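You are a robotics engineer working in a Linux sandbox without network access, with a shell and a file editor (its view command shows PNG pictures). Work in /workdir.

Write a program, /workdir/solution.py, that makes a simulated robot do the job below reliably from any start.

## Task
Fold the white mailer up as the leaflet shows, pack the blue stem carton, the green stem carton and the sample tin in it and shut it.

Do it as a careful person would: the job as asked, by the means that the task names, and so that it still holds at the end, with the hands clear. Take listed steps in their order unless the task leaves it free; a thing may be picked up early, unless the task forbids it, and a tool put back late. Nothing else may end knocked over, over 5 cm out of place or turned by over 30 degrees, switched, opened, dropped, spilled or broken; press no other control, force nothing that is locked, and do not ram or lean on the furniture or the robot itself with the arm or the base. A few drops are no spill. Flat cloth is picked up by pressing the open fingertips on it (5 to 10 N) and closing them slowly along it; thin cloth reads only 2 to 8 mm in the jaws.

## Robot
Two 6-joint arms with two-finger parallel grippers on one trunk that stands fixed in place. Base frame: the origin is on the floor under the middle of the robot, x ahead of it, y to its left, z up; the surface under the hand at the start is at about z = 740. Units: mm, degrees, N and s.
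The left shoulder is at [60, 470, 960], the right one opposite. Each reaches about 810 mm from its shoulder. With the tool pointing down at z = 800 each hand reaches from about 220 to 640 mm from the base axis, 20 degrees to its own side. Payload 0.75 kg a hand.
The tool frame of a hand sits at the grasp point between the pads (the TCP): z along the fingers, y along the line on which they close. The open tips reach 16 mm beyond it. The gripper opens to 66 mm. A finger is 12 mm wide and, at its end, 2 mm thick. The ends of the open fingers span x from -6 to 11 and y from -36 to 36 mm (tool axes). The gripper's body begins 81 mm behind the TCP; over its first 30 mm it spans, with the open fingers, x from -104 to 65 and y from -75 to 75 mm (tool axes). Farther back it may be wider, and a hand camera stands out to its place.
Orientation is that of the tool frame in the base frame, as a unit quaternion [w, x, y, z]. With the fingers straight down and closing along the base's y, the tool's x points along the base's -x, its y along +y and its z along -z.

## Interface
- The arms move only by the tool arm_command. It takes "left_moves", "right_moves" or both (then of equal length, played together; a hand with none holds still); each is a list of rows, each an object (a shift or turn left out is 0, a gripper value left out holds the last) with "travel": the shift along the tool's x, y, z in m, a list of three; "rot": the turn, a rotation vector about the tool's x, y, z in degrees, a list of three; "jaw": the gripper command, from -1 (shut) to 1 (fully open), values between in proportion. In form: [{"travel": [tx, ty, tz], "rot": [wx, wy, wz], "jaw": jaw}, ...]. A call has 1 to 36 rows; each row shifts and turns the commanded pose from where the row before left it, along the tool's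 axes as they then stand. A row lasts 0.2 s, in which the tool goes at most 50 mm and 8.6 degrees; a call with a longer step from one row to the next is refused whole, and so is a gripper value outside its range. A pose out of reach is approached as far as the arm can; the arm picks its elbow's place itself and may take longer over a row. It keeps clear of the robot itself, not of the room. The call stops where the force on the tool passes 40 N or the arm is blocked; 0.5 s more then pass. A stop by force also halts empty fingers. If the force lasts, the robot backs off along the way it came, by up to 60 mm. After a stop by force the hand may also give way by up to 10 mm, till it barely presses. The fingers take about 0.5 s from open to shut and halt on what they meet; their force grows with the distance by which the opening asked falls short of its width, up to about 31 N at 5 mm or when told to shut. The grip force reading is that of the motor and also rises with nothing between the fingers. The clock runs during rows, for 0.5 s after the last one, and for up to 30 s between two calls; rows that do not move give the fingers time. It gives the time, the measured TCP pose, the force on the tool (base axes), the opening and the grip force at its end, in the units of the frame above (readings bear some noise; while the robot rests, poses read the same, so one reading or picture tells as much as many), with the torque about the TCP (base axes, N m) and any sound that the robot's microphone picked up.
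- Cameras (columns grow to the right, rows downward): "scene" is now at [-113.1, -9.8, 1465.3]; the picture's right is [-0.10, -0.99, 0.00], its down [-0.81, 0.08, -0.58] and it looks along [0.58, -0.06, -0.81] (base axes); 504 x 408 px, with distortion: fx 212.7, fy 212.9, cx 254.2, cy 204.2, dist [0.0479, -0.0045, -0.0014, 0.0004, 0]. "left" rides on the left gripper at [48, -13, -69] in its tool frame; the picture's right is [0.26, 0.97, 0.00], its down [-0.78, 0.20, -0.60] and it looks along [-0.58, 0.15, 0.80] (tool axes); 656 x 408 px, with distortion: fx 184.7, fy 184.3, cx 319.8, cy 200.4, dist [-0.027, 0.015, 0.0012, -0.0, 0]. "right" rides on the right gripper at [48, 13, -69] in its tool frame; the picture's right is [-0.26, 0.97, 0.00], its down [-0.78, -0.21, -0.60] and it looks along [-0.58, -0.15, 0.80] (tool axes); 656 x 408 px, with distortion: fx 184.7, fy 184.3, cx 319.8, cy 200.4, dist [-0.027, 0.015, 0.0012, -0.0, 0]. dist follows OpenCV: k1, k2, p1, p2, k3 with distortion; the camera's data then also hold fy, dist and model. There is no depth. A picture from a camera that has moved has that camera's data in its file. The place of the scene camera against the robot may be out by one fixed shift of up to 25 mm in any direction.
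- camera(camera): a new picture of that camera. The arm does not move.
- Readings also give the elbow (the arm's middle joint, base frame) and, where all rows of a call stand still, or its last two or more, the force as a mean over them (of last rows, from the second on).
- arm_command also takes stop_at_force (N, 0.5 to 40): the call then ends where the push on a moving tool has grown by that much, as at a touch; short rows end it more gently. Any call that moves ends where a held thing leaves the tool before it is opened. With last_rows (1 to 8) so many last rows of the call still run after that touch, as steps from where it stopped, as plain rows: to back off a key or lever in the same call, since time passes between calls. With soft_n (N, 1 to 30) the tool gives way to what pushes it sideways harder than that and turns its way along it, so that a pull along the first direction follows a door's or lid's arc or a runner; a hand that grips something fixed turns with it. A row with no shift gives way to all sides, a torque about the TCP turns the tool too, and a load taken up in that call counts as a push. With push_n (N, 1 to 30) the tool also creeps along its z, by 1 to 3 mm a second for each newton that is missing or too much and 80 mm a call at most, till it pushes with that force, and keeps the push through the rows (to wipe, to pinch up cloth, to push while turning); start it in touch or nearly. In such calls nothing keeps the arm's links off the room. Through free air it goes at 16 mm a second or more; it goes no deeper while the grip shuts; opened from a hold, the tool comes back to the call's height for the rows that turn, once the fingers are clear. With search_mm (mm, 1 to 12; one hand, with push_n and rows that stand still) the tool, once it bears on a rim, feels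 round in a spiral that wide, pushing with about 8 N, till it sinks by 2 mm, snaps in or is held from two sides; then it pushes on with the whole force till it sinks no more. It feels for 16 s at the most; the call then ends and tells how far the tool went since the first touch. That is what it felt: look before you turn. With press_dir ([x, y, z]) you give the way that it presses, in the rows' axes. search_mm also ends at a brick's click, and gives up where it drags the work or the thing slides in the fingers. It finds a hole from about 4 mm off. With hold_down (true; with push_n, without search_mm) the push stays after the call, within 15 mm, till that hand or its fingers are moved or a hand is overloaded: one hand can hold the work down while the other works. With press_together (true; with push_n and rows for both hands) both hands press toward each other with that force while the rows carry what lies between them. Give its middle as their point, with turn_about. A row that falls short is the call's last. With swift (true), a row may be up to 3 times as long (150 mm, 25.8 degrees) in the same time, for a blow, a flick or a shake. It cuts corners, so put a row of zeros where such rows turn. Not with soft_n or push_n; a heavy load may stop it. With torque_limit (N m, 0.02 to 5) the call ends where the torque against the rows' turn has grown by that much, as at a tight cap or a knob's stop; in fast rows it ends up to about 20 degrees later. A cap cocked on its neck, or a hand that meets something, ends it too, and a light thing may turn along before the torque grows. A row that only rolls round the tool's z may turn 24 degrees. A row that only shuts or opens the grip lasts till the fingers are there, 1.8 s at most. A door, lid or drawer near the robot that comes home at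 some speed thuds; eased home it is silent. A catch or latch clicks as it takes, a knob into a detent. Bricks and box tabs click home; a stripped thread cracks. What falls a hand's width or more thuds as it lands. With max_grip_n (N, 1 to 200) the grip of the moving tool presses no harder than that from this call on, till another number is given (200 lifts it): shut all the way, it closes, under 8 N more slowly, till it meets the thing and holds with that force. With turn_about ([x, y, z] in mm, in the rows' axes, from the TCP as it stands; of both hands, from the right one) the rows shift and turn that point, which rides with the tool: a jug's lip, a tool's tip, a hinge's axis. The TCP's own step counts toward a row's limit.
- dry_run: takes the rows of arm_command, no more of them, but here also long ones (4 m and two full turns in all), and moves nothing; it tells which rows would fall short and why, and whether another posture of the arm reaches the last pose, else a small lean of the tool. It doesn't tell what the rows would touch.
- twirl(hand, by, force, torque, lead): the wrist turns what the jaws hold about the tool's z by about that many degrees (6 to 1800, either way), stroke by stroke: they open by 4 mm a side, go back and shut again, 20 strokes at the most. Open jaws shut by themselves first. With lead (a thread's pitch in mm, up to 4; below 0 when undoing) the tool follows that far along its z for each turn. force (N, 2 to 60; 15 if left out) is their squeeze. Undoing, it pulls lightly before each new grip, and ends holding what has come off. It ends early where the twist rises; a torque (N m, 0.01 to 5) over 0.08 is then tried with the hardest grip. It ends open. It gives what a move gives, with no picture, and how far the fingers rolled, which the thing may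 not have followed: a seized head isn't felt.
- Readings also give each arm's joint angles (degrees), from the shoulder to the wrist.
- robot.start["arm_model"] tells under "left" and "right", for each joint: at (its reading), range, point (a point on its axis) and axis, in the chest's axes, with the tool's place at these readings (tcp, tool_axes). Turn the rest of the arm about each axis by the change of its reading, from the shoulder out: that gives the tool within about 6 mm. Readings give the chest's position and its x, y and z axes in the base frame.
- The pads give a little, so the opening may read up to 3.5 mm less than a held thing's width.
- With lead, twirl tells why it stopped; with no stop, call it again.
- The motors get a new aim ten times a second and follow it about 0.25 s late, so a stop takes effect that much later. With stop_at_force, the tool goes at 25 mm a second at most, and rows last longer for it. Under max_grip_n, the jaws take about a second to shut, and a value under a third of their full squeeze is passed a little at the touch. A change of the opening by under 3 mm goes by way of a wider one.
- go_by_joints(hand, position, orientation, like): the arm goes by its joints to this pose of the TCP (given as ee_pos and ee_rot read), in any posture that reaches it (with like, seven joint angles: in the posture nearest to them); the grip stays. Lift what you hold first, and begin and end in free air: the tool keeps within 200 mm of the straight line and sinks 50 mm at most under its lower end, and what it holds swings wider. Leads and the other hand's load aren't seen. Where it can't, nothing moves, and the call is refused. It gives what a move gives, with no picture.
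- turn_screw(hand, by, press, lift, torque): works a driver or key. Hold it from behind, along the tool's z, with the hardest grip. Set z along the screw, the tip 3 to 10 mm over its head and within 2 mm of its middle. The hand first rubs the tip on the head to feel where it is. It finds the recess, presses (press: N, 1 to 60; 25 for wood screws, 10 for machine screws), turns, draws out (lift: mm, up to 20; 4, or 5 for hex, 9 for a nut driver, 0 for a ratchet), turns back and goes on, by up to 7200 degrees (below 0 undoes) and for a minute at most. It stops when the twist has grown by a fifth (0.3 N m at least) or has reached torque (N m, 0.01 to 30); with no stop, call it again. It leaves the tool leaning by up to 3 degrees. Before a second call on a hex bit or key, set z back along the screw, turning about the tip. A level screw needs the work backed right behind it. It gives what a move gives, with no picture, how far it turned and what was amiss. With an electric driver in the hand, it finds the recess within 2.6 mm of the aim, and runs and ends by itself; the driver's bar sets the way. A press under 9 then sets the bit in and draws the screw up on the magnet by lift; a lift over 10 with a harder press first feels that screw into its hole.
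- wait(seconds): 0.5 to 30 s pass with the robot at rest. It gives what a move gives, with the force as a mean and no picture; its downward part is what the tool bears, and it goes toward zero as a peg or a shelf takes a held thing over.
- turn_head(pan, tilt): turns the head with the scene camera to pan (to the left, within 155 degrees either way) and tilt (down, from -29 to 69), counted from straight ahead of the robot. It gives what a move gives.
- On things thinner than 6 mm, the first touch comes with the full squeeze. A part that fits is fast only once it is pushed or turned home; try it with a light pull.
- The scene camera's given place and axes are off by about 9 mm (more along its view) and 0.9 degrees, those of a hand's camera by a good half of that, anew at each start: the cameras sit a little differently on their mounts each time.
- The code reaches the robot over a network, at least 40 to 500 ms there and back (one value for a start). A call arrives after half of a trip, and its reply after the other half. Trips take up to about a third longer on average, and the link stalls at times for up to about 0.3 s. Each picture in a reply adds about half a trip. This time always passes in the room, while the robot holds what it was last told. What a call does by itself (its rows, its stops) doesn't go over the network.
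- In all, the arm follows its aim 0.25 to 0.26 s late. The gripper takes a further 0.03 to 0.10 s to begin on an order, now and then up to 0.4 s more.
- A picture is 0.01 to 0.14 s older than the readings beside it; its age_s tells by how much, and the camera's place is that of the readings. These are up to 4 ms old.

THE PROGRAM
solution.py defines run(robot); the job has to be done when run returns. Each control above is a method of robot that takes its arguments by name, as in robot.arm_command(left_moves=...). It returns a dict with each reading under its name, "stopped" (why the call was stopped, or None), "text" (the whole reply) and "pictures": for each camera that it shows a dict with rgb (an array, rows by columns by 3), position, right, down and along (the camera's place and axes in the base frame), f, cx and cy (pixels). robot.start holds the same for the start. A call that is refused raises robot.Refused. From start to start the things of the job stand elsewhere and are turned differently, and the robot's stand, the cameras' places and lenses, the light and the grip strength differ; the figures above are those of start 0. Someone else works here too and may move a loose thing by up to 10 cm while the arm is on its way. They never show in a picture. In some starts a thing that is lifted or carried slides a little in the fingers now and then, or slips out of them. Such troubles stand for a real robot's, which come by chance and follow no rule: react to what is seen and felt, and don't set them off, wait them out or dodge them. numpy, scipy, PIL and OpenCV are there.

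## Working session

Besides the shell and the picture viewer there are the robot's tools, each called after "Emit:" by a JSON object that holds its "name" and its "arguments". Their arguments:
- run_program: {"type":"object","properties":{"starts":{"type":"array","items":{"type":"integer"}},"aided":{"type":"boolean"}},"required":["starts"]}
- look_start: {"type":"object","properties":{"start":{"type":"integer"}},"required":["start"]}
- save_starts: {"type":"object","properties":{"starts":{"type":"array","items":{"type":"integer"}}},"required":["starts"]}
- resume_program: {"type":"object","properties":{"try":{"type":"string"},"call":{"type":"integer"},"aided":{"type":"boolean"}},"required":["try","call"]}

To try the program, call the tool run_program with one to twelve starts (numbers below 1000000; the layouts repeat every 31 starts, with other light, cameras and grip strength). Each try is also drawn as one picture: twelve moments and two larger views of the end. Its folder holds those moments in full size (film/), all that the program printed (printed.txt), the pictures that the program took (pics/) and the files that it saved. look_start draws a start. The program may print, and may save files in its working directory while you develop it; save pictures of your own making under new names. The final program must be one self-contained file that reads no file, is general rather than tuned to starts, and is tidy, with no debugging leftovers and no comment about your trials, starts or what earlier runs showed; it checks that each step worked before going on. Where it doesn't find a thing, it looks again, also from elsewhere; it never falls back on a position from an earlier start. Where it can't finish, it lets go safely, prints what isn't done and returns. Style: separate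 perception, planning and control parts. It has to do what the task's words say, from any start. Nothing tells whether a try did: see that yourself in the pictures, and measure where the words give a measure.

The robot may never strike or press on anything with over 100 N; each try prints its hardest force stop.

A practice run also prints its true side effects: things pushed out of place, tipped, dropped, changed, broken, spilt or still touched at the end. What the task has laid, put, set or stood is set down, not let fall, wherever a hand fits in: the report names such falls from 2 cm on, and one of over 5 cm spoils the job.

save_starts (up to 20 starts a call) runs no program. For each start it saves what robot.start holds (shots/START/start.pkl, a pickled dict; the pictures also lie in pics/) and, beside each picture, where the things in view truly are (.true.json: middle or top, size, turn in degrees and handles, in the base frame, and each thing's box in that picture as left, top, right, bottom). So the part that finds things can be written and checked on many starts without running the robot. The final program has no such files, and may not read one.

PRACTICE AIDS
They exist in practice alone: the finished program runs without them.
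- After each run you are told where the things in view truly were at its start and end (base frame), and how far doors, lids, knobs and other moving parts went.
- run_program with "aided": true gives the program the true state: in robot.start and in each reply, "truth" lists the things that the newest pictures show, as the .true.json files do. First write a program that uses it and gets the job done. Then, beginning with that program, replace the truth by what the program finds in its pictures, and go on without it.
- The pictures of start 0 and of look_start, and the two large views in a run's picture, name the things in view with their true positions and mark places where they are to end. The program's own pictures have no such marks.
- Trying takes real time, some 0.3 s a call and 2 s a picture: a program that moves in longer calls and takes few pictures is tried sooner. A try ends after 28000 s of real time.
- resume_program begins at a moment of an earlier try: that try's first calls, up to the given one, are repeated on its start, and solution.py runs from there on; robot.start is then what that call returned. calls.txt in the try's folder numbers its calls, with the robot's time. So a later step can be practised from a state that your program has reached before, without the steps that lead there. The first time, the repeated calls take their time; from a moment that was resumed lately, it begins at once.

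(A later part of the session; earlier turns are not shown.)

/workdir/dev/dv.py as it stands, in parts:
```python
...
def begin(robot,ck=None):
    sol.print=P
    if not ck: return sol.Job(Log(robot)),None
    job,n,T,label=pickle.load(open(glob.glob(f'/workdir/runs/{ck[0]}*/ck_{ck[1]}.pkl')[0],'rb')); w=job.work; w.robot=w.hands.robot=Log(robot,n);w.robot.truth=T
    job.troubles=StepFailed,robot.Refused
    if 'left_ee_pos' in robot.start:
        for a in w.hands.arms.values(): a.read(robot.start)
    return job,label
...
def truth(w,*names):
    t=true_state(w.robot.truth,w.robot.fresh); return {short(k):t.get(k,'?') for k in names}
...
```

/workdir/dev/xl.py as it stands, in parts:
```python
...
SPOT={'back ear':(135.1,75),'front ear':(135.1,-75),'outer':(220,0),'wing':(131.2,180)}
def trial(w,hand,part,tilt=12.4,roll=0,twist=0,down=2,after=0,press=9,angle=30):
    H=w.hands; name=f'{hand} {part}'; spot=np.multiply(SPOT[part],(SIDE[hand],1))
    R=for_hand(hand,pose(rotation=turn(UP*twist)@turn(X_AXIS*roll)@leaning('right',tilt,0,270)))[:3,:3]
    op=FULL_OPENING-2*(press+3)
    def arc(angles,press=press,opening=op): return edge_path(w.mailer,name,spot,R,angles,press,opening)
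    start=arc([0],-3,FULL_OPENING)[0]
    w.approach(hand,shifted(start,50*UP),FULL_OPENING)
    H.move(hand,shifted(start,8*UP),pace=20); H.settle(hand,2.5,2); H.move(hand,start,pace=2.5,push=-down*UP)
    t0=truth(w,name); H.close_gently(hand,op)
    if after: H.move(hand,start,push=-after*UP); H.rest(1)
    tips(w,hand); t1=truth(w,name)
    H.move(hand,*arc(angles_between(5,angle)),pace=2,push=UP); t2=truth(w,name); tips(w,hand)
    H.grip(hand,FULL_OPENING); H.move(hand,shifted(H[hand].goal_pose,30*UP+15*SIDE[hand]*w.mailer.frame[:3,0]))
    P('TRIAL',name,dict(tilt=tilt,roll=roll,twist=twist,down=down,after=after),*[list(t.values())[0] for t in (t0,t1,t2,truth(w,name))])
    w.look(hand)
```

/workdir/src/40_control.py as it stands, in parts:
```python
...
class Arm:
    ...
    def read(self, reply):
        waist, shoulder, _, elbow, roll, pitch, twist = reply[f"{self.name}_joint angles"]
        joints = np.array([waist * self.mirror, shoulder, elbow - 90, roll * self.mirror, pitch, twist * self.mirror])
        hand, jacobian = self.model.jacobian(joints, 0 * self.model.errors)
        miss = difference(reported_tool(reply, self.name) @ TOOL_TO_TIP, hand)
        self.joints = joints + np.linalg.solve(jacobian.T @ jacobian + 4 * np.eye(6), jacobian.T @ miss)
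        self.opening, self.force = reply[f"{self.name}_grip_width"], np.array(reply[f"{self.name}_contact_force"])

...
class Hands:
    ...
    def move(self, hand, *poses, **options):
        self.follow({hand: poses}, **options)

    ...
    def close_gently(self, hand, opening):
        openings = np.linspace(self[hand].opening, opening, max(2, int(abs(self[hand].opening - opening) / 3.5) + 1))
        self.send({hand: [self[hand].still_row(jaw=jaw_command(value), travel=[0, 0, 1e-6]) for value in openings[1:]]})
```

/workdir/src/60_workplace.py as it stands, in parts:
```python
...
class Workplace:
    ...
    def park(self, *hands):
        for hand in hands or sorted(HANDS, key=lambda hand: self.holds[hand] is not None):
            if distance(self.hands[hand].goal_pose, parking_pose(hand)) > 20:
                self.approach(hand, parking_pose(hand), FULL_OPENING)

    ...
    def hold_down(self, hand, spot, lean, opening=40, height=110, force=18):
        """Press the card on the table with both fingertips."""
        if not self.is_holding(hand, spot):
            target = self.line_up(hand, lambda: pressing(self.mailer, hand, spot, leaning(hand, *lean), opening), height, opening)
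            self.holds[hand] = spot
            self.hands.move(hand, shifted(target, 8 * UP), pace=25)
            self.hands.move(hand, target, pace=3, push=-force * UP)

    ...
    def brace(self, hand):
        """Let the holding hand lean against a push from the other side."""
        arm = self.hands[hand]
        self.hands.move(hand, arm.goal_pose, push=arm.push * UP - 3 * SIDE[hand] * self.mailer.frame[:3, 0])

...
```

```bash
cd /workdir; python3 - <<'E'
s=open('dev/xl.py').read()
s=s.replace("press=9,angle=30):","press=9,angle=30,wide=False,pace=2):").replace("    op=FULL_OPENING-2*(press+3)\n","    op=FULL_OPENING-2*(press+3)*(not wide)\n")
s=s.replace("t0=truth(w,name); H.close_gently(hand,op)","t0=truth(w,name); H.move(hand,*arc([0]),pace=2,push=-down*UP) if wide else H.close_gently(hand,op)").replace("pace=2,push=UP","pace=pace,push=UP").replace("after=after)","after=after,press=press,wide=wide,pace=pace)")
open('dev/xl.py','w').write(s)
E
cat > solution.py <<'E'
import sys; sys.path.insert(0,'/workdir/dev')
from xl import *
def run(robot):
    job,label=begin(robot,('068_start51',92)); w=job.work; H=w.hands
    w.hold_down("left",(10,6),(37,0,180),force=17); w.brace("left")
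    trial(w,'right','back ear',tilt=5,angle=44)
    trial(w,'right','front ear',tilt=5,angle=44,wide=True)
    trial(w,'right','wing',tilt=5,angle=44)
    w.park('right'); w.park('left')
    w.hold_down("right",(10,6),(37,0,180),force=17); w.brace("right")
    trial(w,'left','front ear',tilt=8,angle=44)
    trial(w,'left','back ear',tilt=5,angle=44,wide=True)
    trial(w,'left','outer',tilt=6,angle=60,press=8)
E
```

```text
(no output)
```

Emit:
{"name": "resume_program", "arguments": {"try": "068_start51", "call": 92, "aided": true}}

```text
start 51: the program crashed; ended at 236 s after 25 calls; force stops 0; side effects: stem mailer is still touched; picture: runs/074_start51/film.png
truly, at the start (base frame, mm): white mailer middle [356.0, -157.0, 741.0], turned -98.0 degrees; blue stem carton middle [471.0, 147.0, 749.0], turned -23.0 degrees; white mailer inside top [360.0, -158.0, 743.0], turned -98.0 degrees; green stem carton middle [339.0, -438.0, 749.0], turned 26.0 degrees; sample tin middle [472.0, -399.0, 748.0], turned -89.0 degrees; white mailer left front ear middle [288.0, -37.0, 741.0], turned to -0.0 degrees (shut 90.0, open 0.0); white mailer left outer wall middle [373.0, -38.0, 741.0], turned to -0.0 degrees (shut 90.0, open 0.0); white mailer left wall top middle [378.0, -4.0, 741.0], turned to 0.0 degrees (shut 90.0, open 0.0); white mailer front wall middle [272.0, -145.0, 741.0], turned to 0.0 degrees (shut 90.0, open 0.0); white mailer left inner wall middle [383.0, 30.0, 741.0], turned to 0.0 degrees (shut 90.0, open 0.0); white mailer left back ear middle [455.0, -62.0, 741.0], turned to 0.0 degrees (shut 90.0, open 0.0); white mailer back wall middle [441.0, -169.0, 741.0], turned to -0.0 degrees (shut 90.0, open 0.0); white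 mailer right inner wall middle [329.0, -344.0, 741.0], turned to 0.0 degrees (shut 90.0, open 0.0); white mailer right front ear middle [257.0, -253.0, 741.0], turned to -0.0 degrees (shut 90.0, open 0.0); white mailer right wall top middle [334.0, -310.0, 741.0], turned to 0.0 degrees (shut 90.0, open 0.0); white mailer right outer wall middle [339.0, -276.0, 741.0], turned to -0.0 degrees (shut 90.0, open 0.0)
truly, at the end (base frame, mm): white mailer middle [385.0, -7.0, 741.0], turned -88.0 degrees; blue stem carton middle [555.0, 178.0, 749.0], turned 1.0 degrees; white mailer inside top [389.0, -7.0, 743.0], turned -88.0 degrees; green stem carton middle [339.0, -438.0, 749.0], turned 26.0 degrees; sample tin middle [472.0, -399.0, 748.0], turned -89.0 degrees; white mailer right front ear middle [304.0, -118.0, 747.0], turned to 12.8 degrees (shut 90.0, open 0.0); white mailer back wall middle [470.0, -4.0, 741.0], turned to 0.0 degrees (shut 90.0, open 0.0); white mailer front wall middle [300.0, -10.0, 741.0], turned to 0.0 degrees (shut 90.0, open 0.0); white mailer left outer wall middle [381.0, 113.0, 742.0], turned to 0.1 degrees (shut 90.0, open 0.0); white mailer right outer wall middle [388.0, -127.0, 742.0], turned to 0.1 degrees (shut 90.0, open 0.0); white mailer right wall top middle [390.0, -162.0, 742.0], turned to 0.1 degrees (shut 90.0, open 0.0); white mailer left front ear middle [297.0, 99.0, 742.0], turned to 0.2 degrees (shut 90.0, open 0.0); white mailer left wall top middle [380.0, 148.0, 742.0], turned to -0.0 degrees (shut 90.0, open 0.0); white mailer right inner wall middle [391.0, -196.0, 742.0], turned to -0.1 degrees (shut 90.0, open 0.0); white mailer right back ear middle [472.0, -113.0, 745.0], turned to 8.9 degrees (shut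 90.0, open 0.0); white mailer left inner wall middle [379.0, 182.0, 742.0], turned to 0.0 degrees (shut 90.0, open 0.0)
truly, parts that move: white mailer left front ear turns from 90 (shut) to 0 (open) degrees: -0 at the start, -0 to 0.2 on the way, 0.2 at the end; white mailer left outer wall turns from 90 (shut) to 0 (open) degrees: -0 at the start, -0 to 0.1 on the way, 0.1 at the end; white mailer left wall top turns from 90 (shut) to 0 (open) degrees: 0 at the start, 0 to 0 on the way, -0 at the end; white mailer front wall turns from 90 (shut) to 0 (open) degrees: 0 at the start, 0 to 0.4 on the way, 0 at the end; white mailer left inner wall turns from 90 (shut) to 0 (open) degrees: 0 at the start, 0 to 0 on the way, 0 at the end; white mailer left back ear turns from 90 (shut) to 0 (open) degrees: 0 at the start, 0 to 0 on the way, 0 at the end; white mailer back wall turns from 90 (shut) to 0 (open) degrees: -0 at the start, -0 to -0 on the way, 0 at the end; white mailer right inner wall turns from 90 (shut) to 0 (open) degrees: 0 at the start, -0.1 to 0 on the way, -0.1 at the end
Traceback (most recent call last):
  File "solution.py", line 8, in run
    trial(w,'right','wing',tilt=5,angle=44)
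    ~~~~~^^^^^^^^^^^^^^^^^^^^^^^^^^^^^^^^^^
  File "/workdir/dev/xl.py", line 9, in trial
    w.approach(hand,shifted(start,50*UP),FULL_OPENING)
    ~~~~~~~~~~^^^^^^^^^^^^^^^^^^^^^^^^^^^^^^^^^^^^^^^^
  File "/workdir/src/60_workplace.py", line 141, in approach
    self.hands.swing(hand, surroundings.route(target, opening, detours), opening)
                           ~~~~~~~~~~~~~~~~~~^^^^^^^^^^^^^^^^^^^^^^^^^^
  File "/workdir/dev/dv.py", line 145, in route
    r=_route(self,target,opening,detours); s=self.shortfall(r,opening)
  File "/workdir/src/50_plan.py", line 182, in route
    raise StepFailed(f"the {self.arm.name} hand cannot reach that far")
sol.StepFailed: the right hand cannot reach that far
```

```bash
cd /workdir; ./o | cut -c1-150 | grep -v look
```

```text
== /workdir/runs/074_start51
     right tip [113.5  76.1   0.2] goal [105.2  75.    1.3] F [ 12. -10.  11.] w 43.70
     right tip [95.4 75.6 30.4] goal [94.6 75.1 29.3] F [ 0.  0. -6.] w 41.90
TRIAL right back ear {tilt 5.0, down 2.0, press 9.0, pace 2.0} 0.00 0.00 8.90 8.90
     right tip [102.8 -75.1   0.8] goal [ 93.2 -75.    1.3] F [ 21. -11.  13.] w 65.90
     right tip [ 95.  -74.8  28.3] goal [ 82.7 -75.   30.4] F [17. -7. -0.] w 66.20
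TRIAL right front ear {tilt 5.0, down 2.0, press 9.0, wide 1.0, pace 2.0} 0.10 0.00 33.20 12.80
02:57:42
```

```bash
cd /workdir && ls && cat src/60_workplace.py
```

```text
build.py
ck
dev
final.py
o
old
pics
runs
s
shots
solution.py
src
start0
summ.py
# ======================================================================
# The job: looking, moving about and holding
# ======================================================================


class Workplace:
    """The robot's hands and cameras, and what it knows of the mailer and the things."""

    def __init__(self, robot):
        self.robot = robot
        self.hands = Hands(robot)
        self.mailer, self.calibrated = None, False
        self.things = things_to_pack()
        self.holds = dict.fromkeys(HANDS)
        self.scene_step = np.zeros(6)

    # ---- looking

    def view(self, camera, spread=(0.5, 0.15)):
        picture = self.robot.camera(camera=camera)["pictures"][camera]
        if camera == "scene":
            view = View(picture, nudged(reported_camera(picture), self.scene_step), spread)
        else:
            view = View(picture, self.hands[camera].model.camera(self.hands[camera].joints), spread)
        for hand, arm in self.hands.arms.items():
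            blocks = arm.model.blocks(arm.joints, arm.opening)
            view.hide(blocks[:4] if hand == camera else blocks)
        return view

    def sight_flat_blank(self):
        for pan, tilt in ((-10, 52), (5, 60), (-25, 45)):
            self.hands.take(self.robot.turn_head(pan=pan, tilt=tilt))
            scene = self.view("scene", (9, 0.9))
            fit = find_flat_blank(scene)
            if fit.agreement > 0.7:
                return scene, fit.mailer
        raise StepFailed("the flat mailer is not to be seen")

    def survey(self, hand, calibration):
        """Look at the blank from all round with one hand's camera; tell how often it was seen well."""
        arm, views, seen = self.hands[hand], [], 0
        for target in survey_poses(arm.model, calibration.mailer):
            if arm.model.posture(target) is None:
                continue
            self.approach(hand, target, FULL_OPENING)
            views.append(self.view(hand, (10, 6 if seen < 3 else 2)))
            fit = locate_camera(views[-1], calibration.mailer)
            if fit.agreement > 0.85 and fit.found.sum() > 100:
                calibration.add_sighting(hand, arm.joints, fit)
                calibration.solve()
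                seen += 1
        calibration.add_mount(hand, *locate_fingers(views, arm.model.camera_mount, arm.opening))
        self.park(hand)
        return seen

    def calibrate(self):
        """Learn the errors of the arms and the cameras from the flat blank."""
        for hand in HANDS:
            self.hands.restart_at(hand, parking_pose(hand))
        for _ in range(3):
            scene, blank = self.sight_flat_blank()
            self.mailer = blank
            calibration = Calibration({hand: self.hands[hand].model for hand in HANDS}, blank)
            seen = [self.survey(hand, calibration) for hand in ("right", "left")]
            if min(seen) >= 6 and distance(self.sight_flat_blank()[1].frame, blank.frame) < 4 and calibration.solve().max() < 2:
                self.mailer, self.calibrated = calibration.mailer, True
                self.scene_step = difference(locate_camera(scene, self.mailer).cameras[0], scene.reported)
                return
        raise StepFailed("the cameras do not agree on where the mailer lies")

    def look(self, *cameras, expect=None):
        """Bring the mailer's model up to date; `expect` gives the least, likely and greatest angle of changed creases."""
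        expect = expect or {}
        guess = self.mailer.changed({name: likely for name, (_, likely, _) in expect.items()})
        ranges = {name: (least, greatest) for name, (least, _, greatest) in expect.items()}
        views = {camera: self.view(camera) for camera in cameras}
        fit = refit_mailer(list(views.values()), guess, ranges)
        if fit.agreement < 0.6:
            views = [views.get(camera) or self.view(camera) for camera in ("scene", *HANDS)]
            fits = [refit_mailer(views, start, ranges) for start in (guess, search_mailer(views[0], guess, ranges))]
            fit = max(fits, key=lambda each: each.agreement)
        if fit.agreement < 0.45:
            raise StepFailed("the mailer does not look as it should")
        self.mailer = fit.mailer.changed({name: guess[name] for name in CREASES if not fit.confirms(name)})
        return fit

    def inspect(self, hand, expect):
        """See what a hand has done, from a second place too if the first crease named does not show."""
        self.hands.grip(hand, FULL_OPENING)
        if not self.look(hand, "scene", expect=expect).confirms(next(iter(expect))):
            self.approach(hand, viewpoint(self.mailer, hand), FULL_OPENING)
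            self.look(*HANDS, "scene", expect=expect)

    def blocks(self, but=None):
        return [thing.block() for thing in self.things if thing is not but and thing.place is not None]

    def spot(self, hand, thing, around, floor):
        """Look for a thing near a point with a hand's camera."""
        place = find_thing(self.view(hand), thing, around - 150, around + 150, floor, 1.0)
        thing.place = thing.place if place is None else place
        return place is not None

    def search(self, thing):
        """Look for a thing all over the table: with the scene camera, then with the hands' cameras."""
        self.park()
        thing.place = find_thing(self.view("scene"), thing, *TABLE_CORNERS, TABLE_Z, 2.0)
        for x, y in ((self.mailer["x"], self.mailer["y"]), (340, -350), (520, -330), (520, -150), (340, 150), (520, 150)):
            if thing.place is None:
                point = np.array((x, y, TABLE_Z))
                hand = self.nearest_hand(point)
                place = pose(point + 110 * UP, turn(UP * bearing(point - self.hands[hand].model.shoulder)))
                self.approach(hand, grasp_pose(self.hands[hand].model, place), FULL_OPENING)
                self.spot(hand, thing, point, TABLE_Z)
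                self.park()
        if thing.place is None:
            raise StepFailed(f"the {thing.name} is not to be seen")

    # ---- moving about

    def nearest_hand(self, point):
        return min(HANDS, key=lambda hand: np.linalg.norm(point - self.hands[hand].model.shoulder))

    def withdraw(self, hand, height):
        here = self.hands[hand].goal_pose
        self.hands.move(hand, shifted(here, 10 * UP), pace=SLOW)
        self.hands.move(hand, shifted(here, max(11, TABLE_Z + height - here[2, 3]) * UP), pace=25)

    def back_off(self, hand, length):
        self.hands.move(hand, backed(self.hands[hand].goal_pose, length))

    def approach(self, hand, target, opening):
        """Go to a pose in free air, round whatever stands in the way."""
        self.let_go(hand)
        arm, frame = self.hands[hand], self.mailer.frame
        here, aside = arm.goal_pose, SIDE[hand] * frame[:3, 0]
        beside = frame @ pose((SIDE[hand] * 240, -30, 170), leaning(hand, 10, 0, 250))
        shifts = [60 * UP, 80 * aside + 40 * UP, 140 * UP, 170 * aside + 60 * UP]
        detours = [[shifted(here, shift), shifted(target, shift)] for shift in shifts] + [[beside]]
        detours += [[shifted(here, shift), beside] + last for shift in shifts for last in ([], [shifted(target, 70 * UP)])]
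        surroundings = Surroundings(arm, self.hands[OTHER[hand]], self.mailer, self.blocks())
        self.hands.swing(hand, surroundings.route(target, opening, detours), opening)

    def line_up(self, hand, plan, height, opening):
        """Go above a pose that `plan` lays out on the mailer, and make sure that the mailer is still there."""
        for _ in range(3):
            target = plan()
            self.approach(hand, shifted(target, height * UP), opening)
            self.look(*[hand] + ["scene"] * (opening < FULL_OPENING))
            if distance(plan(), target) < 8:
                return plan()
        raise StepFailed("the mailer does not stay in its place")

    def park(self, *hands):
        for hand in hands or sorted(HANDS, key=lambda hand: self.holds[hand] is not None):
            if distance(self.hands[hand].goal_pose, parking_pose(hand)) > 20:
                self.approach(hand, parking_pose(hand), FULL_OPENING)

    # ---- holding the mailer

    def is_holding(self, hand, hold):
        arm = self.hands[hand]
        return self.holds[hand] == hold and distance(arm.pose, arm.goal_pose) < 8 and abs((arm.pose - arm.goal_pose)[2, 3]) < 4.5

    def let_go(self, hand):
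        hold, self.holds[hand] = self.holds[hand], None
        if hold == "front wall":
            self.hands.lean_on(hand, np.zeros(3))
            self.hands.close_gently(hand, 24)
            right, back, _ = self.mailer.frame[:3, :3].T
            self.hands.move(hand, nudged(self.hands[hand].goal_pose, np.r_[4 * back + 35 * UP, 16 * right]))
        if hold is not None:
            self.withdraw(hand, 115)

    def hold_down(self, hand, spot, lean, opening=40, height=110, force=18):
        """Press the card on the table with both fingertips."""
        if not self.is_holding(hand, spot):
            target = self.line_up(hand, lambda: pressing(self.mailer, hand, spot, leaning(hand, *lean), opening), height, opening)
            self.holds[hand] = spot
            self.hands.move(hand, shifted(target, 8 * UP), pace=25)
            self.hands.move(hand, target, pace=3, push=-force * UP)

    def hold_by_side(self, hand, hold=ON_SIDE_WALL):
        """Press the mailer on the table by the top of a finished side wall."""
        for _ in range(3):
            if self.is_holding(hand, hold):
                return
            target = self.line_up(hand, lambda: pressing_side(self.mailer, hand, hold), 40, hold[2])
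            self.holds[hand] = hold
            self.hands.move(hand, shifted(target, 7 * UP))
            self.hands.settle(hand)
            self.hands.move(hand, target, pace=2)
            self.hands.lean_on(hand, -3 * SIDE[hand] * self.mailer.frame[:3, 0] - 25 * UP)
        if not self.is_holding(hand, hold):
            raise StepFailed(f"the {hand} hand slips off the side wall")

    def hold_by_front(self, hand):
        """Clamp the front wall and press the floor behind it on the table."""
        if not self.is_holding(hand, "front wall"):
            self.line_up(hand, lambda: astride_front(self.mailer, hand, WALL), 25, 34)
            above, halfway, target = (astride_front(self.mailer, hand, height) for height in (WALL + 8, 38, 0))
            self.holds[hand] = "front wall"
            self.hands.move(hand, above)
            self.hands.settle(hand, 2, 1)
            self.hands.move(hand, halfway, shifted(target, 6 * UP), pace=8, opening=[30, 20])
            self.hands.settle(hand)
            self.hands.close_gently(hand, 5)
            self.hands.move(hand, target, pace=2)
            self.hands.lean_on(hand, -22 * UP)
            self.hands.grip(hand, 0)
        if not self.is_holding(hand, "front wall"):
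            raise StepFailed(f"the {hand} hand did not get down astride the front wall")

    def brace(self, hand):
        """Let the holding hand lean against a push from the other side."""
        arm = self.hands[hand]
        self.hands.move(hand, arm.goal_pose, push=arm.push * UP - 3 * SIDE[hand] * self.mailer.frame[:3, 0])

    # ---- working the card

    def push_round(self, stroke, first, last, pace=4.0):
        angles = angles_between(first, last)
        self.hands.move(stroke.hand, *map(stroke.pose, angles), pace=pace, push=list(map(stroke.force, angles)))

    def ease_off(self, stroke, first, last):
        self.hands.move(stroke.hand, *map(stroke.pose, angles_between(first, last)), pace=6)

    def crease(self, stroke, lead, farthest, slack):
        """Fold a panel far enough and long enough for it to keep part of the fold."""
        first = self.mailer[stroke.name]
        start = stroke.pose(first + stroke.face * lead)
        self.approach(stroke.hand, backed(start, 65), 0)
        self.hands.move(stroke.hand, start)
        self.push_round(stroke, first, farthest)
        self.hands.rest(SETTING_TIME)
        self.ease_off(stroke, farthest, slack)
        self.back_off(stroke.hand, 80)

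    def lift_edge(self, hand, name, spot, angle, press):
        """Carry the free edge of a flat panel upward on the pad of a finger that presses against it.

        A small lift, held for a while, first leaves the edge high enough for the fingertip to get under it.
        """
        def arc(angles, press=press, opening=FULL_OPENING - 2 * (press + 3)):
            return edge_path(self.mailer, name, spot, leaning(hand, 12.4, 0, 270), angles, press, opening)

        start = self.line_up(hand, lambda: arc([self.mailer[name]], -3, FULL_OPENING)[0], 80, FULL_OPENING)
        first = self.mailer[name]
        self.hands.move(hand, shifted(start, 8 * UP), pace=20)
        self.hands.settle(hand, 2.5, 2)
        self.hands.move(hand, start, pace=2.5, push=-2 * UP)
        if first < 3:
            self.hands.close_gently(hand, FULL_OPENING - 2 * (press + 3))
            self.hands.move(hand, *arc(angles_between(5, 12)), pace=2, push=UP)
            self.hands.rest(2 * SETTING_TIME)
            self.hands.move(hand, start, pace=2.5, push=-2 * UP)
            self.hands.close_gently(hand, FULL_OPENING)
        self.hands.close_gently(hand, FULL_OPENING - 2 * (press + 3))
        self.hands.move(hand, *arc(angles_between(first + 5, angle)), pace=2, push=UP)
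        self.hands.grip(hand, FULL_OPENING)

    # ---- handling the things

    def grasp_for(self, hand, thing):
        return best_grasp(self.hands[hand].model, thing, obstacle_points(self.mailer, self.blocks(thing)))

    def pick_up(self, thing):
        """Take hold of a thing; give the hand that holds it."""
        for _ in range(ATTEMPTS):
            if thing.place is None:
                self.search(thing)
            expected = thing.place
            hand = self.nearest_hand(expected[:3, 3])
            self.approach(hand, shifted(self.grasp_for(hand, thing), 90 * UP), FULL_OPENING)
            if not self.spot(hand, thing, expected[:3, 3], expected[2, 3]):
                thing.place = None
            elif distance(thing.place, expected) < 25:
                grasp = self.grasp_for(hand, thing)
                self.hands.move(hand, shifted(grasp, (thing.height + 8) * UP), opening=thing.width + 22)
                self.hands.settle(hand, 2)
                self.hands.move(hand, grasp, pace=SLOW)
                if distance(self.hands[hand].pose, grasp) < 7:
                    self.hands.settle(hand, 1.5, 1)
                    self.hands.grip(hand, 0, max_grip_n=15)
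                    if self.has_hold_of(hand, thing):
                        thing.place = pose(thing.place[:3, 3], turn(UP * bearing(-grasp[:3, 0])))
                        return hand
                self.release(hand, thing.width + 22)
        raise StepFailed(f"the {thing.name} could not be picked up")

    def has_hold_of(self, hand, thing):
        return abs(self.hands[hand].opening - thing.width) < 5

    def release(self, hand, opening):
        self.hands.grip(hand, opening, max_grip_n=200)
        self.withdraw(hand, 100)

    def carry(self, hand, thing, plan, opening):
        """Carry the held thing to the place that `plan` gives and set it down; after a mishap, take it back."""
        start, planned, thing.place = thing.place, plan(), None
        grip = inverse(start) @ self.hands[hand].goal_pose
        place = handier_way_round(self.hands[hand].model, start, planned, grip)
        way_back = [shifted(start @ grip, 10 * UP)]
        try:
            for waypoint in carrying_path(self.mailer, hand, start, place):
                self.hands.move(hand, waypoint @ grip)
                way_back.insert(0, waypoint @ grip)
                if not self.has_hold_of(hand, thing):
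                    self.release(hand, FULL_OPENING)
                    return
            self.look("scene")
            if distance(plan(), planned) > 25:
                raise StepFailed("the mailer has moved")
            if distance(plan(), planned) > 4:
                above, place = (plan() @ inverse(planned) @ each for each in (way_back[0], place))
                self.hands.move(hand, above)
        except StepFailed:
            self.hands.move(hand, *way_back)
            self.set_down(hand, thing, start, grip, thing.width + 20)
            raise
        self.set_down(hand, thing, place, grip, opening)

    def set_down(self, hand, thing, place, grip, opening):
        """Lower the held thing till it bears, let go and see where it lies."""
        self.hands.settle(hand, 1.5, 2)
        self.hands.move(hand, shifted(place @ grip, 7 * UP), pace=10)
        self.hands.move(hand, shifted(place @ grip, -2 * UP), pace=2.5, push=-UP)
        self.release(hand, opening)
        self.hands.grip(hand, FULL_OPENING)
        self.spot(hand, thing, place[:3, 3], place[2, 3])
```

```bash
cd /workdir && cat src/70_job.py
```

```text
# ======================================================================
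# The job: its steps
# ======================================================================


class Job:
    """The steps of the leaflet; each is repeated until the cameras show that it has worked."""

    def __init__(self, robot):
        self.work = Workplace(robot)
        self.hands = self.work.hands
        self.troubles = StepFailed, robot.Refused
        self.locked = set()
        self.laid_straight = self.lid_pressed = False

    @property
    def mailer(self):
        return self.work.mailer

    def steps(self):
        """What each step is for, the test of it, and the action with its arguments."""
        def folded(name, angle):
            return lambda: self.mailer[name] >= angle

        def packed(thing):
            return lambda: thing.place is not None and lies_clear_inside(self.mailer, thing)

        work = self.work
        yield "find the mailer", lambda: work.calibrated, work.calibrate
        for thing in work.things:
            yield f"put the {thing.name} aside", functools.partial(self.is_aside, thing), self.put_aside, thing
        yield "lay the blank straight", lambda: self.laid_straight, self.lay_straight
        for wall in ("back", "front"):
            yield f"raise the {wall} wall", folded(wall, 37), self.raise_wall, wall
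        for wall in ("back", "front"):
            yield f"stand the {wall} wall up", folded(wall, 84), self.crease_wall, wall
        for side in ("right", "left"):
            for wall in ("back", "front"):
                yield f"fold the {side} {wall} ear in", folded(f"{side} {wall} ear", 72), self.fold_ear, side, wall
            yield f"lock the {side} side wall", functools.partial(self.locked.__contains__, side), self.close_side, side
        for thing in work.things:
            yield f"fetch the {thing.name} from behind the lid", functools.partial(self.is_at_hand, thing), self.fetch, thing
        yield "bend the lid back", lambda: self.mailer["lid"] < -37, self.bend_lid_back
        first, second, tin = work.things
        yield f"pack the {first.name}", packed(first), self.pack, first
        yield f"push the {first.name} to the back", functools.partial(self.is_at_back, first), self.push_to_back, first
        for thing in (second, tin):
            yield f"pack the {thing.name}", packed(thing), self.pack, thing
        yield "crease the tuck flap", lambda: self.mailer["tuck"] > 58 and self.mailer["lid"] > -12, self.crease_tuck
        for side in HANDS:
            yield f"fold the {side} wing in", folded(f"{side} wing", 85), self.fold_wing, side
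        yield "lower the lid", folded("lid", 40), self.lower_lid
        yield "tuck the flap in", folded("lid", 70), self.tuck_flap_in
        yield "press the lid home", self.is_shut, self.press_lid

    def do(self, what, is_done, action, *arguments):
        leeway = WORKABLE
        for _ in range(ATTEMPTS):
            if is_done():
                return
            try:
                self.keep_home(leeway)
                action(*arguments)
            except self.troubles as trouble:
                print(f"Trouble while trying to {what}: {trouble}")
                self.recover()
                leeway = NEAR
        if not is_done():
            raise StepFailed(f"{ATTEMPTS} attempts were not enough")

    def free_hands(self):
        """Let go of everything and take the hands away."""
        for hand in sorted(HANDS, key=lambda hand: self.work.holds[hand] is not None):
            with contextlib.suppress(*self.troubles):
                self.work.let_go(hand)
                arm = self.hands[hand]
                if distance(arm.goal_pose, parking_pose(hand)) > 20:
                    self.hands.grip(hand, arm.opening + 10, max_grip_n=200)
                    self.work.back_off(hand, 70)
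            with contextlib.suppress(*self.troubles):
                if self.mailer is not None:
                    self.work.park(hand)

    def recover(self):
        """After a mishap: take the hands away and look at the whole mailer afresh."""
        self.free_hands()
        if self.work.calibrated:
            with contextlib.suppress(*self.troubles):
                self.work.look("scene")
                for hand in HANDS:
                    self.work.approach(hand, shifted(viewpoint(self.mailer, hand), 30 * UP), FULL_OPENING)
                loose = [name for name in self.work.look(*HANDS, "scene").doubts() if not self.is_fixed(name)]
                if loose:
                    self.work.look(*HANDS, "scene", expect={name: (-55, self.mailer[name], 105) for name in loose})

    def is_fixed(self, crease):
        if crease in WAY:
            return bool(self.locked)
        return crease.split()[0] in self.locked and "wing" not in crease

    # ---- making room

    def is_aside(self, thing):
        return thing.place is not None and not is_in_the_way(self.mailer, thing.block())

    def put_aside(self, thing):
        work = self.work
        if thing.place is None:
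            work.search(thing)
        if not self.is_aside(thing):
            hand = work.pick_up(thing)
            place = waiting_place(self.mailer, thing, work.blocks(thing))
            work.carry(hand, thing, lambda: place, thing.width + 20)

    def is_home(self, leeway):
        shift, twist = leeway
        return distance(self.mailer.frame, Mailer(HOME).frame) < shift and abs(self.mailer["yaw"] - HOME["yaw"]) < twist

    def slide_home(self, leeway):
        """Draw the mailer over the table under the fingertips of both hands."""
        def plan():
            return {hand: sliding_pose(self.mailer, hand, hands[hand].model) for hand in HANDS}

        work, hands = self.work, self.hands
        for _ in range(4):
            far = {hand: (shifted(spot, 45 * UP), opening) for hand, (spot, opening) in plan().items()
                   if np.linalg.norm(difference(hands[hand].goal_pose, shifted(spot, 45 * UP))) > 35}
            for hand in sorted(far, key=lambda hand: work.holds[hand] is None):
                work.approach(hand, *far[hand])
            if far:
                work.look(*HANDS, "scene")
            spots = {hand: spot for hand, (spot, _) in plan().items()}
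            motion = next_slide(self.mailer, work.blocks()).frame @ inverse(self.mailer.frame)
            hands.follow({hand: [shifted(spots[hand], 7 * UP)] for hand in HANDS})
            for hand in self.locked:
                hands.settle(hand, 1.5, 2)
            hands.follow({hand: [spots[hand]] for hand in HANDS}, pace=3, push=-9 * UP)
            hands.follow({hand: [motion @ spots[hand]] for hand in HANDS}, pace=6, push=-9 * UP)
            hands.follow({hand: [shifted(motion @ spots[hand], height * UP) for height in (15, 45)] for hand in HANDS})
            work.look(*HANDS, "scene")
            if self.is_home(leeway):
                return

    def lay_straight(self):
        self.slide_home(EXACT)
        self.laid_straight = self.is_home(EXACT)

    def keep_home(self, leeway):
        """Bring a mailer that has strayed back to where both hands reach all of it."""
        if self.laid_straight and not self.is_home(leeway) and not any(10 < self.mailer[f"{side} outer"] < 80 for side in HANDS):
            self.slide_home(NEAR)

    # ---- front and back walls

    def raise_wall(self, wall):
        """Curl a wall's ear up, slide a finger under it to the wall, and lift the wall."""
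        work, hands, ear, way = self.work, self.hands, f"right {wall} ear", WAY[wall]
        work.hold_down("left", *{"back": ((5, 5), (27, -55, 125)), "front": ((10, 6), (37, 0, 180))}[wall], force=15.5)
        work.brace("left")
        for _ in range(4):
            if self.mailer[ear] < 6.5 and self.mailer[wall] < 10:
                work.lift_edge("right", ear, (135.1, way * 75), *((44, 11) if self.mailer[ear] < 2.5 else (34, 6)))
                work.withdraw("right", 70)
                work.look("right", expect={ear: (-1, 8, 30)})
        if self.mailer[ear] < 6.5 and self.mailer[wall] < 10:
            return
        mailer, y, inward = self.mailer, WEDGE_Y[wall], -self.mailer.frame[:3, 0]
        work.approach("right", wedging(mailer, 145, way * 88, 40), FULL_OPENING)
        hands.move("right", wedging(mailer, 142, way * 88, 8))
        hands.move("right", wedging(mailer, 141, way * 88, 1.5), pace=3)
        hands.settle("right", 1.5)
        hands.move("right", wedging(mailer, 122, way * 90, 2), pace=4)
        if (hands["right"].goal_pose - hands["right"].pose)[:3, 3] @ inward < 8:
            hands.move("right", wedging(mailer, 100, y, 2.5), wedging(mailer, 80, y, 2.5), wedging(mailer, 73, y, 3),
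                       pace=4, push=[0 * UP, 0 * UP, 2 * UP + 4 * inward])
            x = np.clip((inverse(mailer.frame) @ hands["right"].pose)[0, 3] + 14, 72, 78)
            angles = angles_between(15, 100)
            pushes = [folding_force(mailer.changed({wall: angle}), wall, wall, (x, y)) + (x - 72) * inward for angle in angles]
            hands.move("right", *[prying(mailer, wall, angle, x) for angle in angles], pace=3, push=pushes)
            hands.rest(SETTING_TIME)
            hands.move("right", *[prying(mailer, wall, angle, 72) for angle in angles_between(100, 45)], pace=6)
        work.back_off("right", 90)
        work.inspect("right", {wall: (-1, 50, 75), ear: (-1, 16, 35)})

    def crease_wall(self, wall):
        """Lay a wall nearly flat on the floor, so that it springs back to upright."""
        work, hands = self.work, self.hands
        work.hold_down("left", (145, 0), (40, 0, 180), height=60)
        stroke = wall_stroke(self.mailer, wall)
        if wall == "back":
            path, pushes = laying_back_wall(self.mailer)
            work.approach("right", shifted(path[0], 60 * self.mailer.frame[:3, 0] + 30 * UP), 0)
            hands.move("right", path[0])
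            hands.move("right", *path, pace=7, push=pushes)
            self.flatten(stroke)
            hands.move("right", *path[::-1][:6], pace=15)
            work.back_off("right", 60)
        else:
            start = stroke.pose(self.mailer[wall] - 8)
            work.approach("right", shifted(start, 100 * UP), 0)
            hands.move("right", start)
            work.push_round(stroke, self.mailer[wall], 140, pace=3)
            work.ease_off(stroke, self.flatten(stroke), 80)
            work.withdraw("right", 110)
        other = "front" if wall == "back" else "back"
        expect = {wall: (30, 91, 110), other: (30, self.mailer[other], 105)}
        expect.update({f"{side} {wall} ear": (-55, -20, 25) for side in HANDS})
        work.mailer = self.mailer.changed({name: likely for name, (_, likely, _) in expect.items()})
        work.approach("right", viewpoint(self.mailer, "right"), FULL_OPENING)
        work.look(*HANDS, "scene", expect=expect)

    def flatten(self, stroke):
        """Press a wall down step by step, as its crease gives way; tell the angle last aimed at."""
        arm = self.hands[stroke.hand]
        for angle in (145, 148, 150, 152, 153, 154, 156, 158, 160):
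            self.hands.move(stroke.hand, stroke.pose(angle), pace=1, push=-12 * UP)
            if wall_angle(self.mailer, stroke.name, arm.pose) > 150:
                break
        self.hands.rest(SETTING_TIME)
        return angle

    # ---- ears and side walls

    def hold_for_side(self, side):
        if OTHER[side] in self.locked:
            self.work.hold_by_side(OTHER[side])
        else:
            self.work.hold_down(OTHER[side], (52, -12), (26, -15, 90), 30, 170)

    def loose_walls(self):
        return {} if self.locked else {wall: (55, self.mailer[wall], 105) for wall in WAY}

    def fold_ear(self, side, wall):
        work, name = self.work, f"{side} {wall} ear"
        if work.holds[side] is not None:
            work.approach(side, viewpoint(self.mailer, side), FULL_OPENING)
            work.look(side, "scene", expect={f"{side} {each} ear": (-55, self.mailer[f"{side} {each} ear"], 30) for each in WAY})
        self.hold_for_side(side)
        farthest = {"back": 141, "front": 150}[wall] + 5 * (self.mailer[name] > 40)
        work.crease(ear_stroke(self.mailer, side, wall), 14, farthest, 65)
        work.inspect(side, {name: (-45, 87, 115), **self.loose_walls()})

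    def right_walls(self, side):
        """Push the front and back walls upright where they lean outward."""
        work, mailer = self.work, self.mailer
        leaning_walls = [wall for wall in ("back", "front") if mailer[wall] < 86]
        for wall in leaning_walls:
            start = righting(mailer, side, wall, mailer[wall], 8)
            work.approach(side, backed(start, 60), 0)
            self.hands.move(side, start)
            self.hands.move(side, *[righting(mailer, side, wall, angle) for angle in angles_between(mailer[wall], 97)], pace=6)
            self.hands.rest(1)
            self.hands.move(side, righting(mailer, side, wall, 80, 8), backed(start, 60), pace=8)
            work.mailer = self.mailer.changed({wall: 89})
        if leaning_walls:
            work.approach(side, viewpoint(self.mailer, side), FULL_OPENING)
            work.look(side, "scene", expect={wall: (60, self.mailer[wall], 105) for wall in WAY})

    def close_side(self, side):
        """Lift a side, roll its inner wall over the ears and rock it until its tabs click home."""
        work, outer = self.work, f"{side} outer"
        self.hold_for_side(side)
        self.right_walls(side)
        work.brace(OTHER[side])
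        for _ in range(3):
            if self.mailer[outer] < 28:
                work.lift_edge(side, outer, (SIDE[side] * 220, 0), 80, 8)
                self.hands.move(side, shifted(self.hands[side].goal_pose, 20 * UP + 70 * SIDE[side] * self.mailer.frame[:3, 0]))
                work.inspect(side, {outer: (-1, 33, 65)})
        if self.mailer[outer] >= 28:
            self.roll_side(side)
            self.lock_side(side)

    def roll_side(self, side):
        work, hands, mailer = self.work, self.hands, self.mailer
        outer, hem = mailer[f"{side} outer"], mailer[f"{side} top"] + mailer[f"{side} inner"]
        if hem < 70:
            start = hooking_side(mailer, side, outer, 12)
            path = [hooking_side(mailer, side, angle, 1) for angle in angles_between(outer, 75, 12)]
        else:
            start = shifted(rolling(mailer, side, outer - 8, hem)[0], 3 * UP)
            path = [rolling(mailer, side, angle, hem)[0] for angle in angles_between(outer, 80, 12)]
        work.approach(side, shifted(start, 70 * UP), FULL_OPENING)
        hands.move(side, start)
        hands.move(side, *path, rolling(mailer, side, 90, hem + 10)[0], pace=5)
        hems = [angle for angle in range(30, 131, 20) if angle > hem + 10] + [150]
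        poses, openings = zip(*[rolling(mailer, side, 90, angle) for angle in hems])
        hands.move(side, *poses, pace=3, opening=openings, push=[rolling_force(mailer, side, angle) for angle in hems])

    def lock_side(self, side):
        work, hands, clicks = self.work, self.hands, self.hands.clicks
        hands.move(side, clamping_side(self.mailer, side, 76, 6), pace=3, opening=[30])
        hands.move(side, clamping_side(self.mailer, side, 85, 3), pace=1.5, opening=[0])
        hands.grip(side, 0)
        for tilt in (-5, 3, -5, 3, -6, 5, -7, 6):
            if hands.clicks < clicks + 2:
                hands.move(side, clamping_side(self.mailer, side, 85, tilt))
        hands.move(side, clamping_side(self.mailer, side, 85, 0))
        hands.close_gently(side, 30)
        work.withdraw(side, 110)
        outer, top, inner = (90, 81, 98) if hands.clicks > clicks else (58, 52, 52)
        work.mailer = self.mailer.changed({f"{side} top": top, f"{side} back ear": 90, f"{side} front ear": 90})
        work.inspect(side, {f"{side} outer": (30, outer, 95), f"{side} inner": (0, inner, 105)})
        if self.mailer[f"{side} outer"] > 84 and self.mailer[f"{side} top"] + self.mailer[f"{side} inner"] > 170:
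            self.locked.add(side)

    # ---- packing

    def is_at_hand(self, thing):
        return thing.place is not None and not is_behind_lid(self.mailer, thing)

    def fetch(self, thing):
        work = self.work
        if thing.place is None:
            work.search(thing)
        if not self.is_at_hand(thing):
            hand = work.pick_up(thing)
            place = place_beside(self.mailer, hand)
            work.carry(hand, thing, lambda: place, thing.width + 20)

    def bend_lid_back(self):
        """The upright lid would stand in the way of a hand that reaches to the floor."""
        self.work.hold_by_side("right")
        self.work.crease(lid_back_stroke(self.mailer, "left"), 8, -76, -32)
        self.work.inspect("left", {"lid": (-70, -46, 10)})

    def pack(self, thing):
        """The cartons go side by side on the floor, and the tin goes on top of them."""
        work = self.work
        if thing.place is None:
            work.search(thing)
        work.park(OTHER[work.nearest_hand(thing.place[:3, 3])])
        hand = work.pick_up(thing)
        work.look("scene")
        first, second, _ = work.things
        if thing.is_round:
            x, y, _ = apply(inverse(self.mailer.frame), (first.place + second.place)[:3, 3] / 2)
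            spot = np.clip(x, -20, 20), np.clip(y, 0, 8), HALF_THICK + first.height
        else:
            spot = 0, 2 if thing is first else -8, HALF_THICK
        work.carry(hand, thing, lambda: self.mailer.frame @ pose(spot), thing.width + 5)
        work.look(hand, "scene")

    def is_at_back(self, carton):
        return apply(inverse(self.mailer.frame), carton.block())[:, 1].mean() > FLOOR_Y - carton.width / 2 - 8

    def push_to_back(self, carton):
        def at(y, z):
            return nudging(self.mailer, "left", (x, y, z))

        work, hands = self.work, self.hands
        corners = apply(inverse(self.mailer.frame), carton.block())
        x, near, far = corners[:, 0].mean(), max(corners[:, 1].min() - 8, -24), FLOOR_Y - carton.width - 5
        work.approach("left", at(near, 90), 0)
        hands.move("left", at(near, 30))
        hands.settle("left", 1.5)
        hands.move("left", at(near, 10), at(far, 10), pace=4)
        hands.settle("left", 1.5, 1)
        hands.move("left", at(far - 6, 12), at(0, 100), pace=15)
        hands.grip("left", FULL_OPENING)
        work.look("left", "scene")
        work.spot("left", carton, self.mailer.frame[:3, 3], carton.place[2, 3])

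    # ---- shutting

    def crease_tuck(self):
        """Pinch the tuck flap from the side, stand the lid up by it and fold it over."""
        work, hands = self.work, self.hands
        work.hold_by_front("right")
        mailer, lid, tuck = self.mailer, self.mailer["lid"], self.mailer["tuck"]
        work.approach("left", pinching_tuck(mailer, "left", lid, tuck, -30), 50)
        hands.move("left", pinching_tuck(mailer, "left", lid, tuck))
        hands.settle("left")
        hands.close_gently("left", 0)
        states = [(angle, tuck) for angle in angles_between(lid, 4)] + [(4, angle) for angle in angles_between(tuck, 124)]
        hands.move("left", *[pinching_tuck(mailer, "left", *state) for state in states + [(10, 124), (16, 124)]], pace=5)
        hands.rest(SETTING_TIME)
        states = [(8, 124)] + [(1, angle) for angle in angles_between(124, 74)]
        hands.move("left", *[pinching_tuck(mailer, "left", *state) for state in states], pace=6)
        hands.close_gently("left", 36)
        work.back_off("left", 80)
        work.inspect("left", {"tuck": (-5, 72, 105), "lid": (-50, 0, 25)})

    def fold_wing(self, side):
        work, name = self.work, f"{side} wing"
        work.approach(side, viewpoint(self.mailer, side), FULL_OPENING)
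        work.look(side, "scene", expect={name: (-25, self.mailer[name], self.mailer[name] + 25)})
        work.hold_by_front(OTHER[side])
        work.crease(wing_stroke(self.mailer, side), 16, 148 + 2 * (self.mailer[name] > 40), 60)
        work.inspect(side, {name: (-5, 88, 115), "lid": (-25, self.mailer["lid"], 25)})

    def lower_lid(self):
        self.work.hold_by_side("left", BESIDE_LID)
        self.work.crease(lid_down_stroke(self.mailer, "right"), 6, 78, 35)
        self.work.inspect("right", {"lid": (-15, 46, 70)})

    def tuck_flap_in(self):
        """Bend the tuck flap under the lid with one finger while the other presses the lid down."""
        work, hands = self.work, self.hands
        work.hold_by_side("left", BESIDE_LID)
        mailer = self.mailer
        start = straddling(mailer, "right", mailer["lid"], mailer["tuck"], 34, 12)[0]
        work.approach("right", backed(start, 70), FULL_OPENING)
        hands.move("right", backed(start, 3))
        hands.settle("right")
        poses, openings, pushes = zip(*[straddling(mailer, "right", *state) for state in TUCKING])
        hands.move("right", *poses, pace=2.5, push=pushes, opening=openings)
        hands.move("right", *[pressing_lid(mailer, "right", angle) for angle in (72, 80, 86, 89)],
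                   pace=2.5, push=np.outer((4, 5, 6, 7), -UP), opening=[LID_PRESS_OPENING] * 4)
        work.withdraw("right", 150)
        work.approach("right", viewpoint(self.mailer, "right"), FULL_OPENING)
        work.look("right", "scene", expect={"lid": (30, 85, 96), "tuck": (60, 92, 110)})

    def is_shut(self):
        return self.lid_pressed and self.mailer["back"] + self.mailer["lid"] > 177

    def press_lid(self):
        """Hold the lid down till its crease has taken, and draw it forward so that the flap wedges."""
        work, hands = self.work, self.hands
        work.hold_by_side("left", BESIDE_LID)
        mailer = self.mailer.changed({"back": 90})
        angles = angles_between(min(self.mailer["back"] + self.mailer["lid"] - 96, 80), 90)
        work.approach("right", shifted(pressing_lid(mailer, "right", angles[0]), 40 * UP), LID_PRESS_OPENING)
        hands.move("right", pressing_lid(mailer, "right", angles[0]))
        hands.move("right", *[pressing_lid(mailer, "right", angle) for angle in angles],
                   pace=2.5, push=np.linspace(0 * UP, -10 * UP, len(angles)))
        hands.lean_on("right", -12 * UP - 6 * mailer.frame[:3, 1])
        hands.rest(25)
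        hands.lean_on("right", -3 * UP - 2 * mailer.frame[:3, 1])
        work.withdraw("right", 120)
        self.lid_pressed = True
        for hand in ("right", "left"):
            work.approach(hand, viewpoint(self.mailer, hand), FULL_OPENING)
        work.mailer = self.mailer.changed({"back": 90})
        work.look(*HANDS, "scene", expect={"lid": (30, 90, 96), "tuck": (60, 89, 110)})


def run(robot):
    job = Job(robot)
    steps = list(job.steps())
    try:
        while steps:
            job.do(*steps[0])
            steps.pop(0)
        print("The mailer is folded, packed and shut.")
    except StepFailed as trouble:
        print(f"Stopped, since {trouble}. Not done: " + "; ".join(step[0] for step in steps) + ".")
    finally:
        job.free_hands()
```

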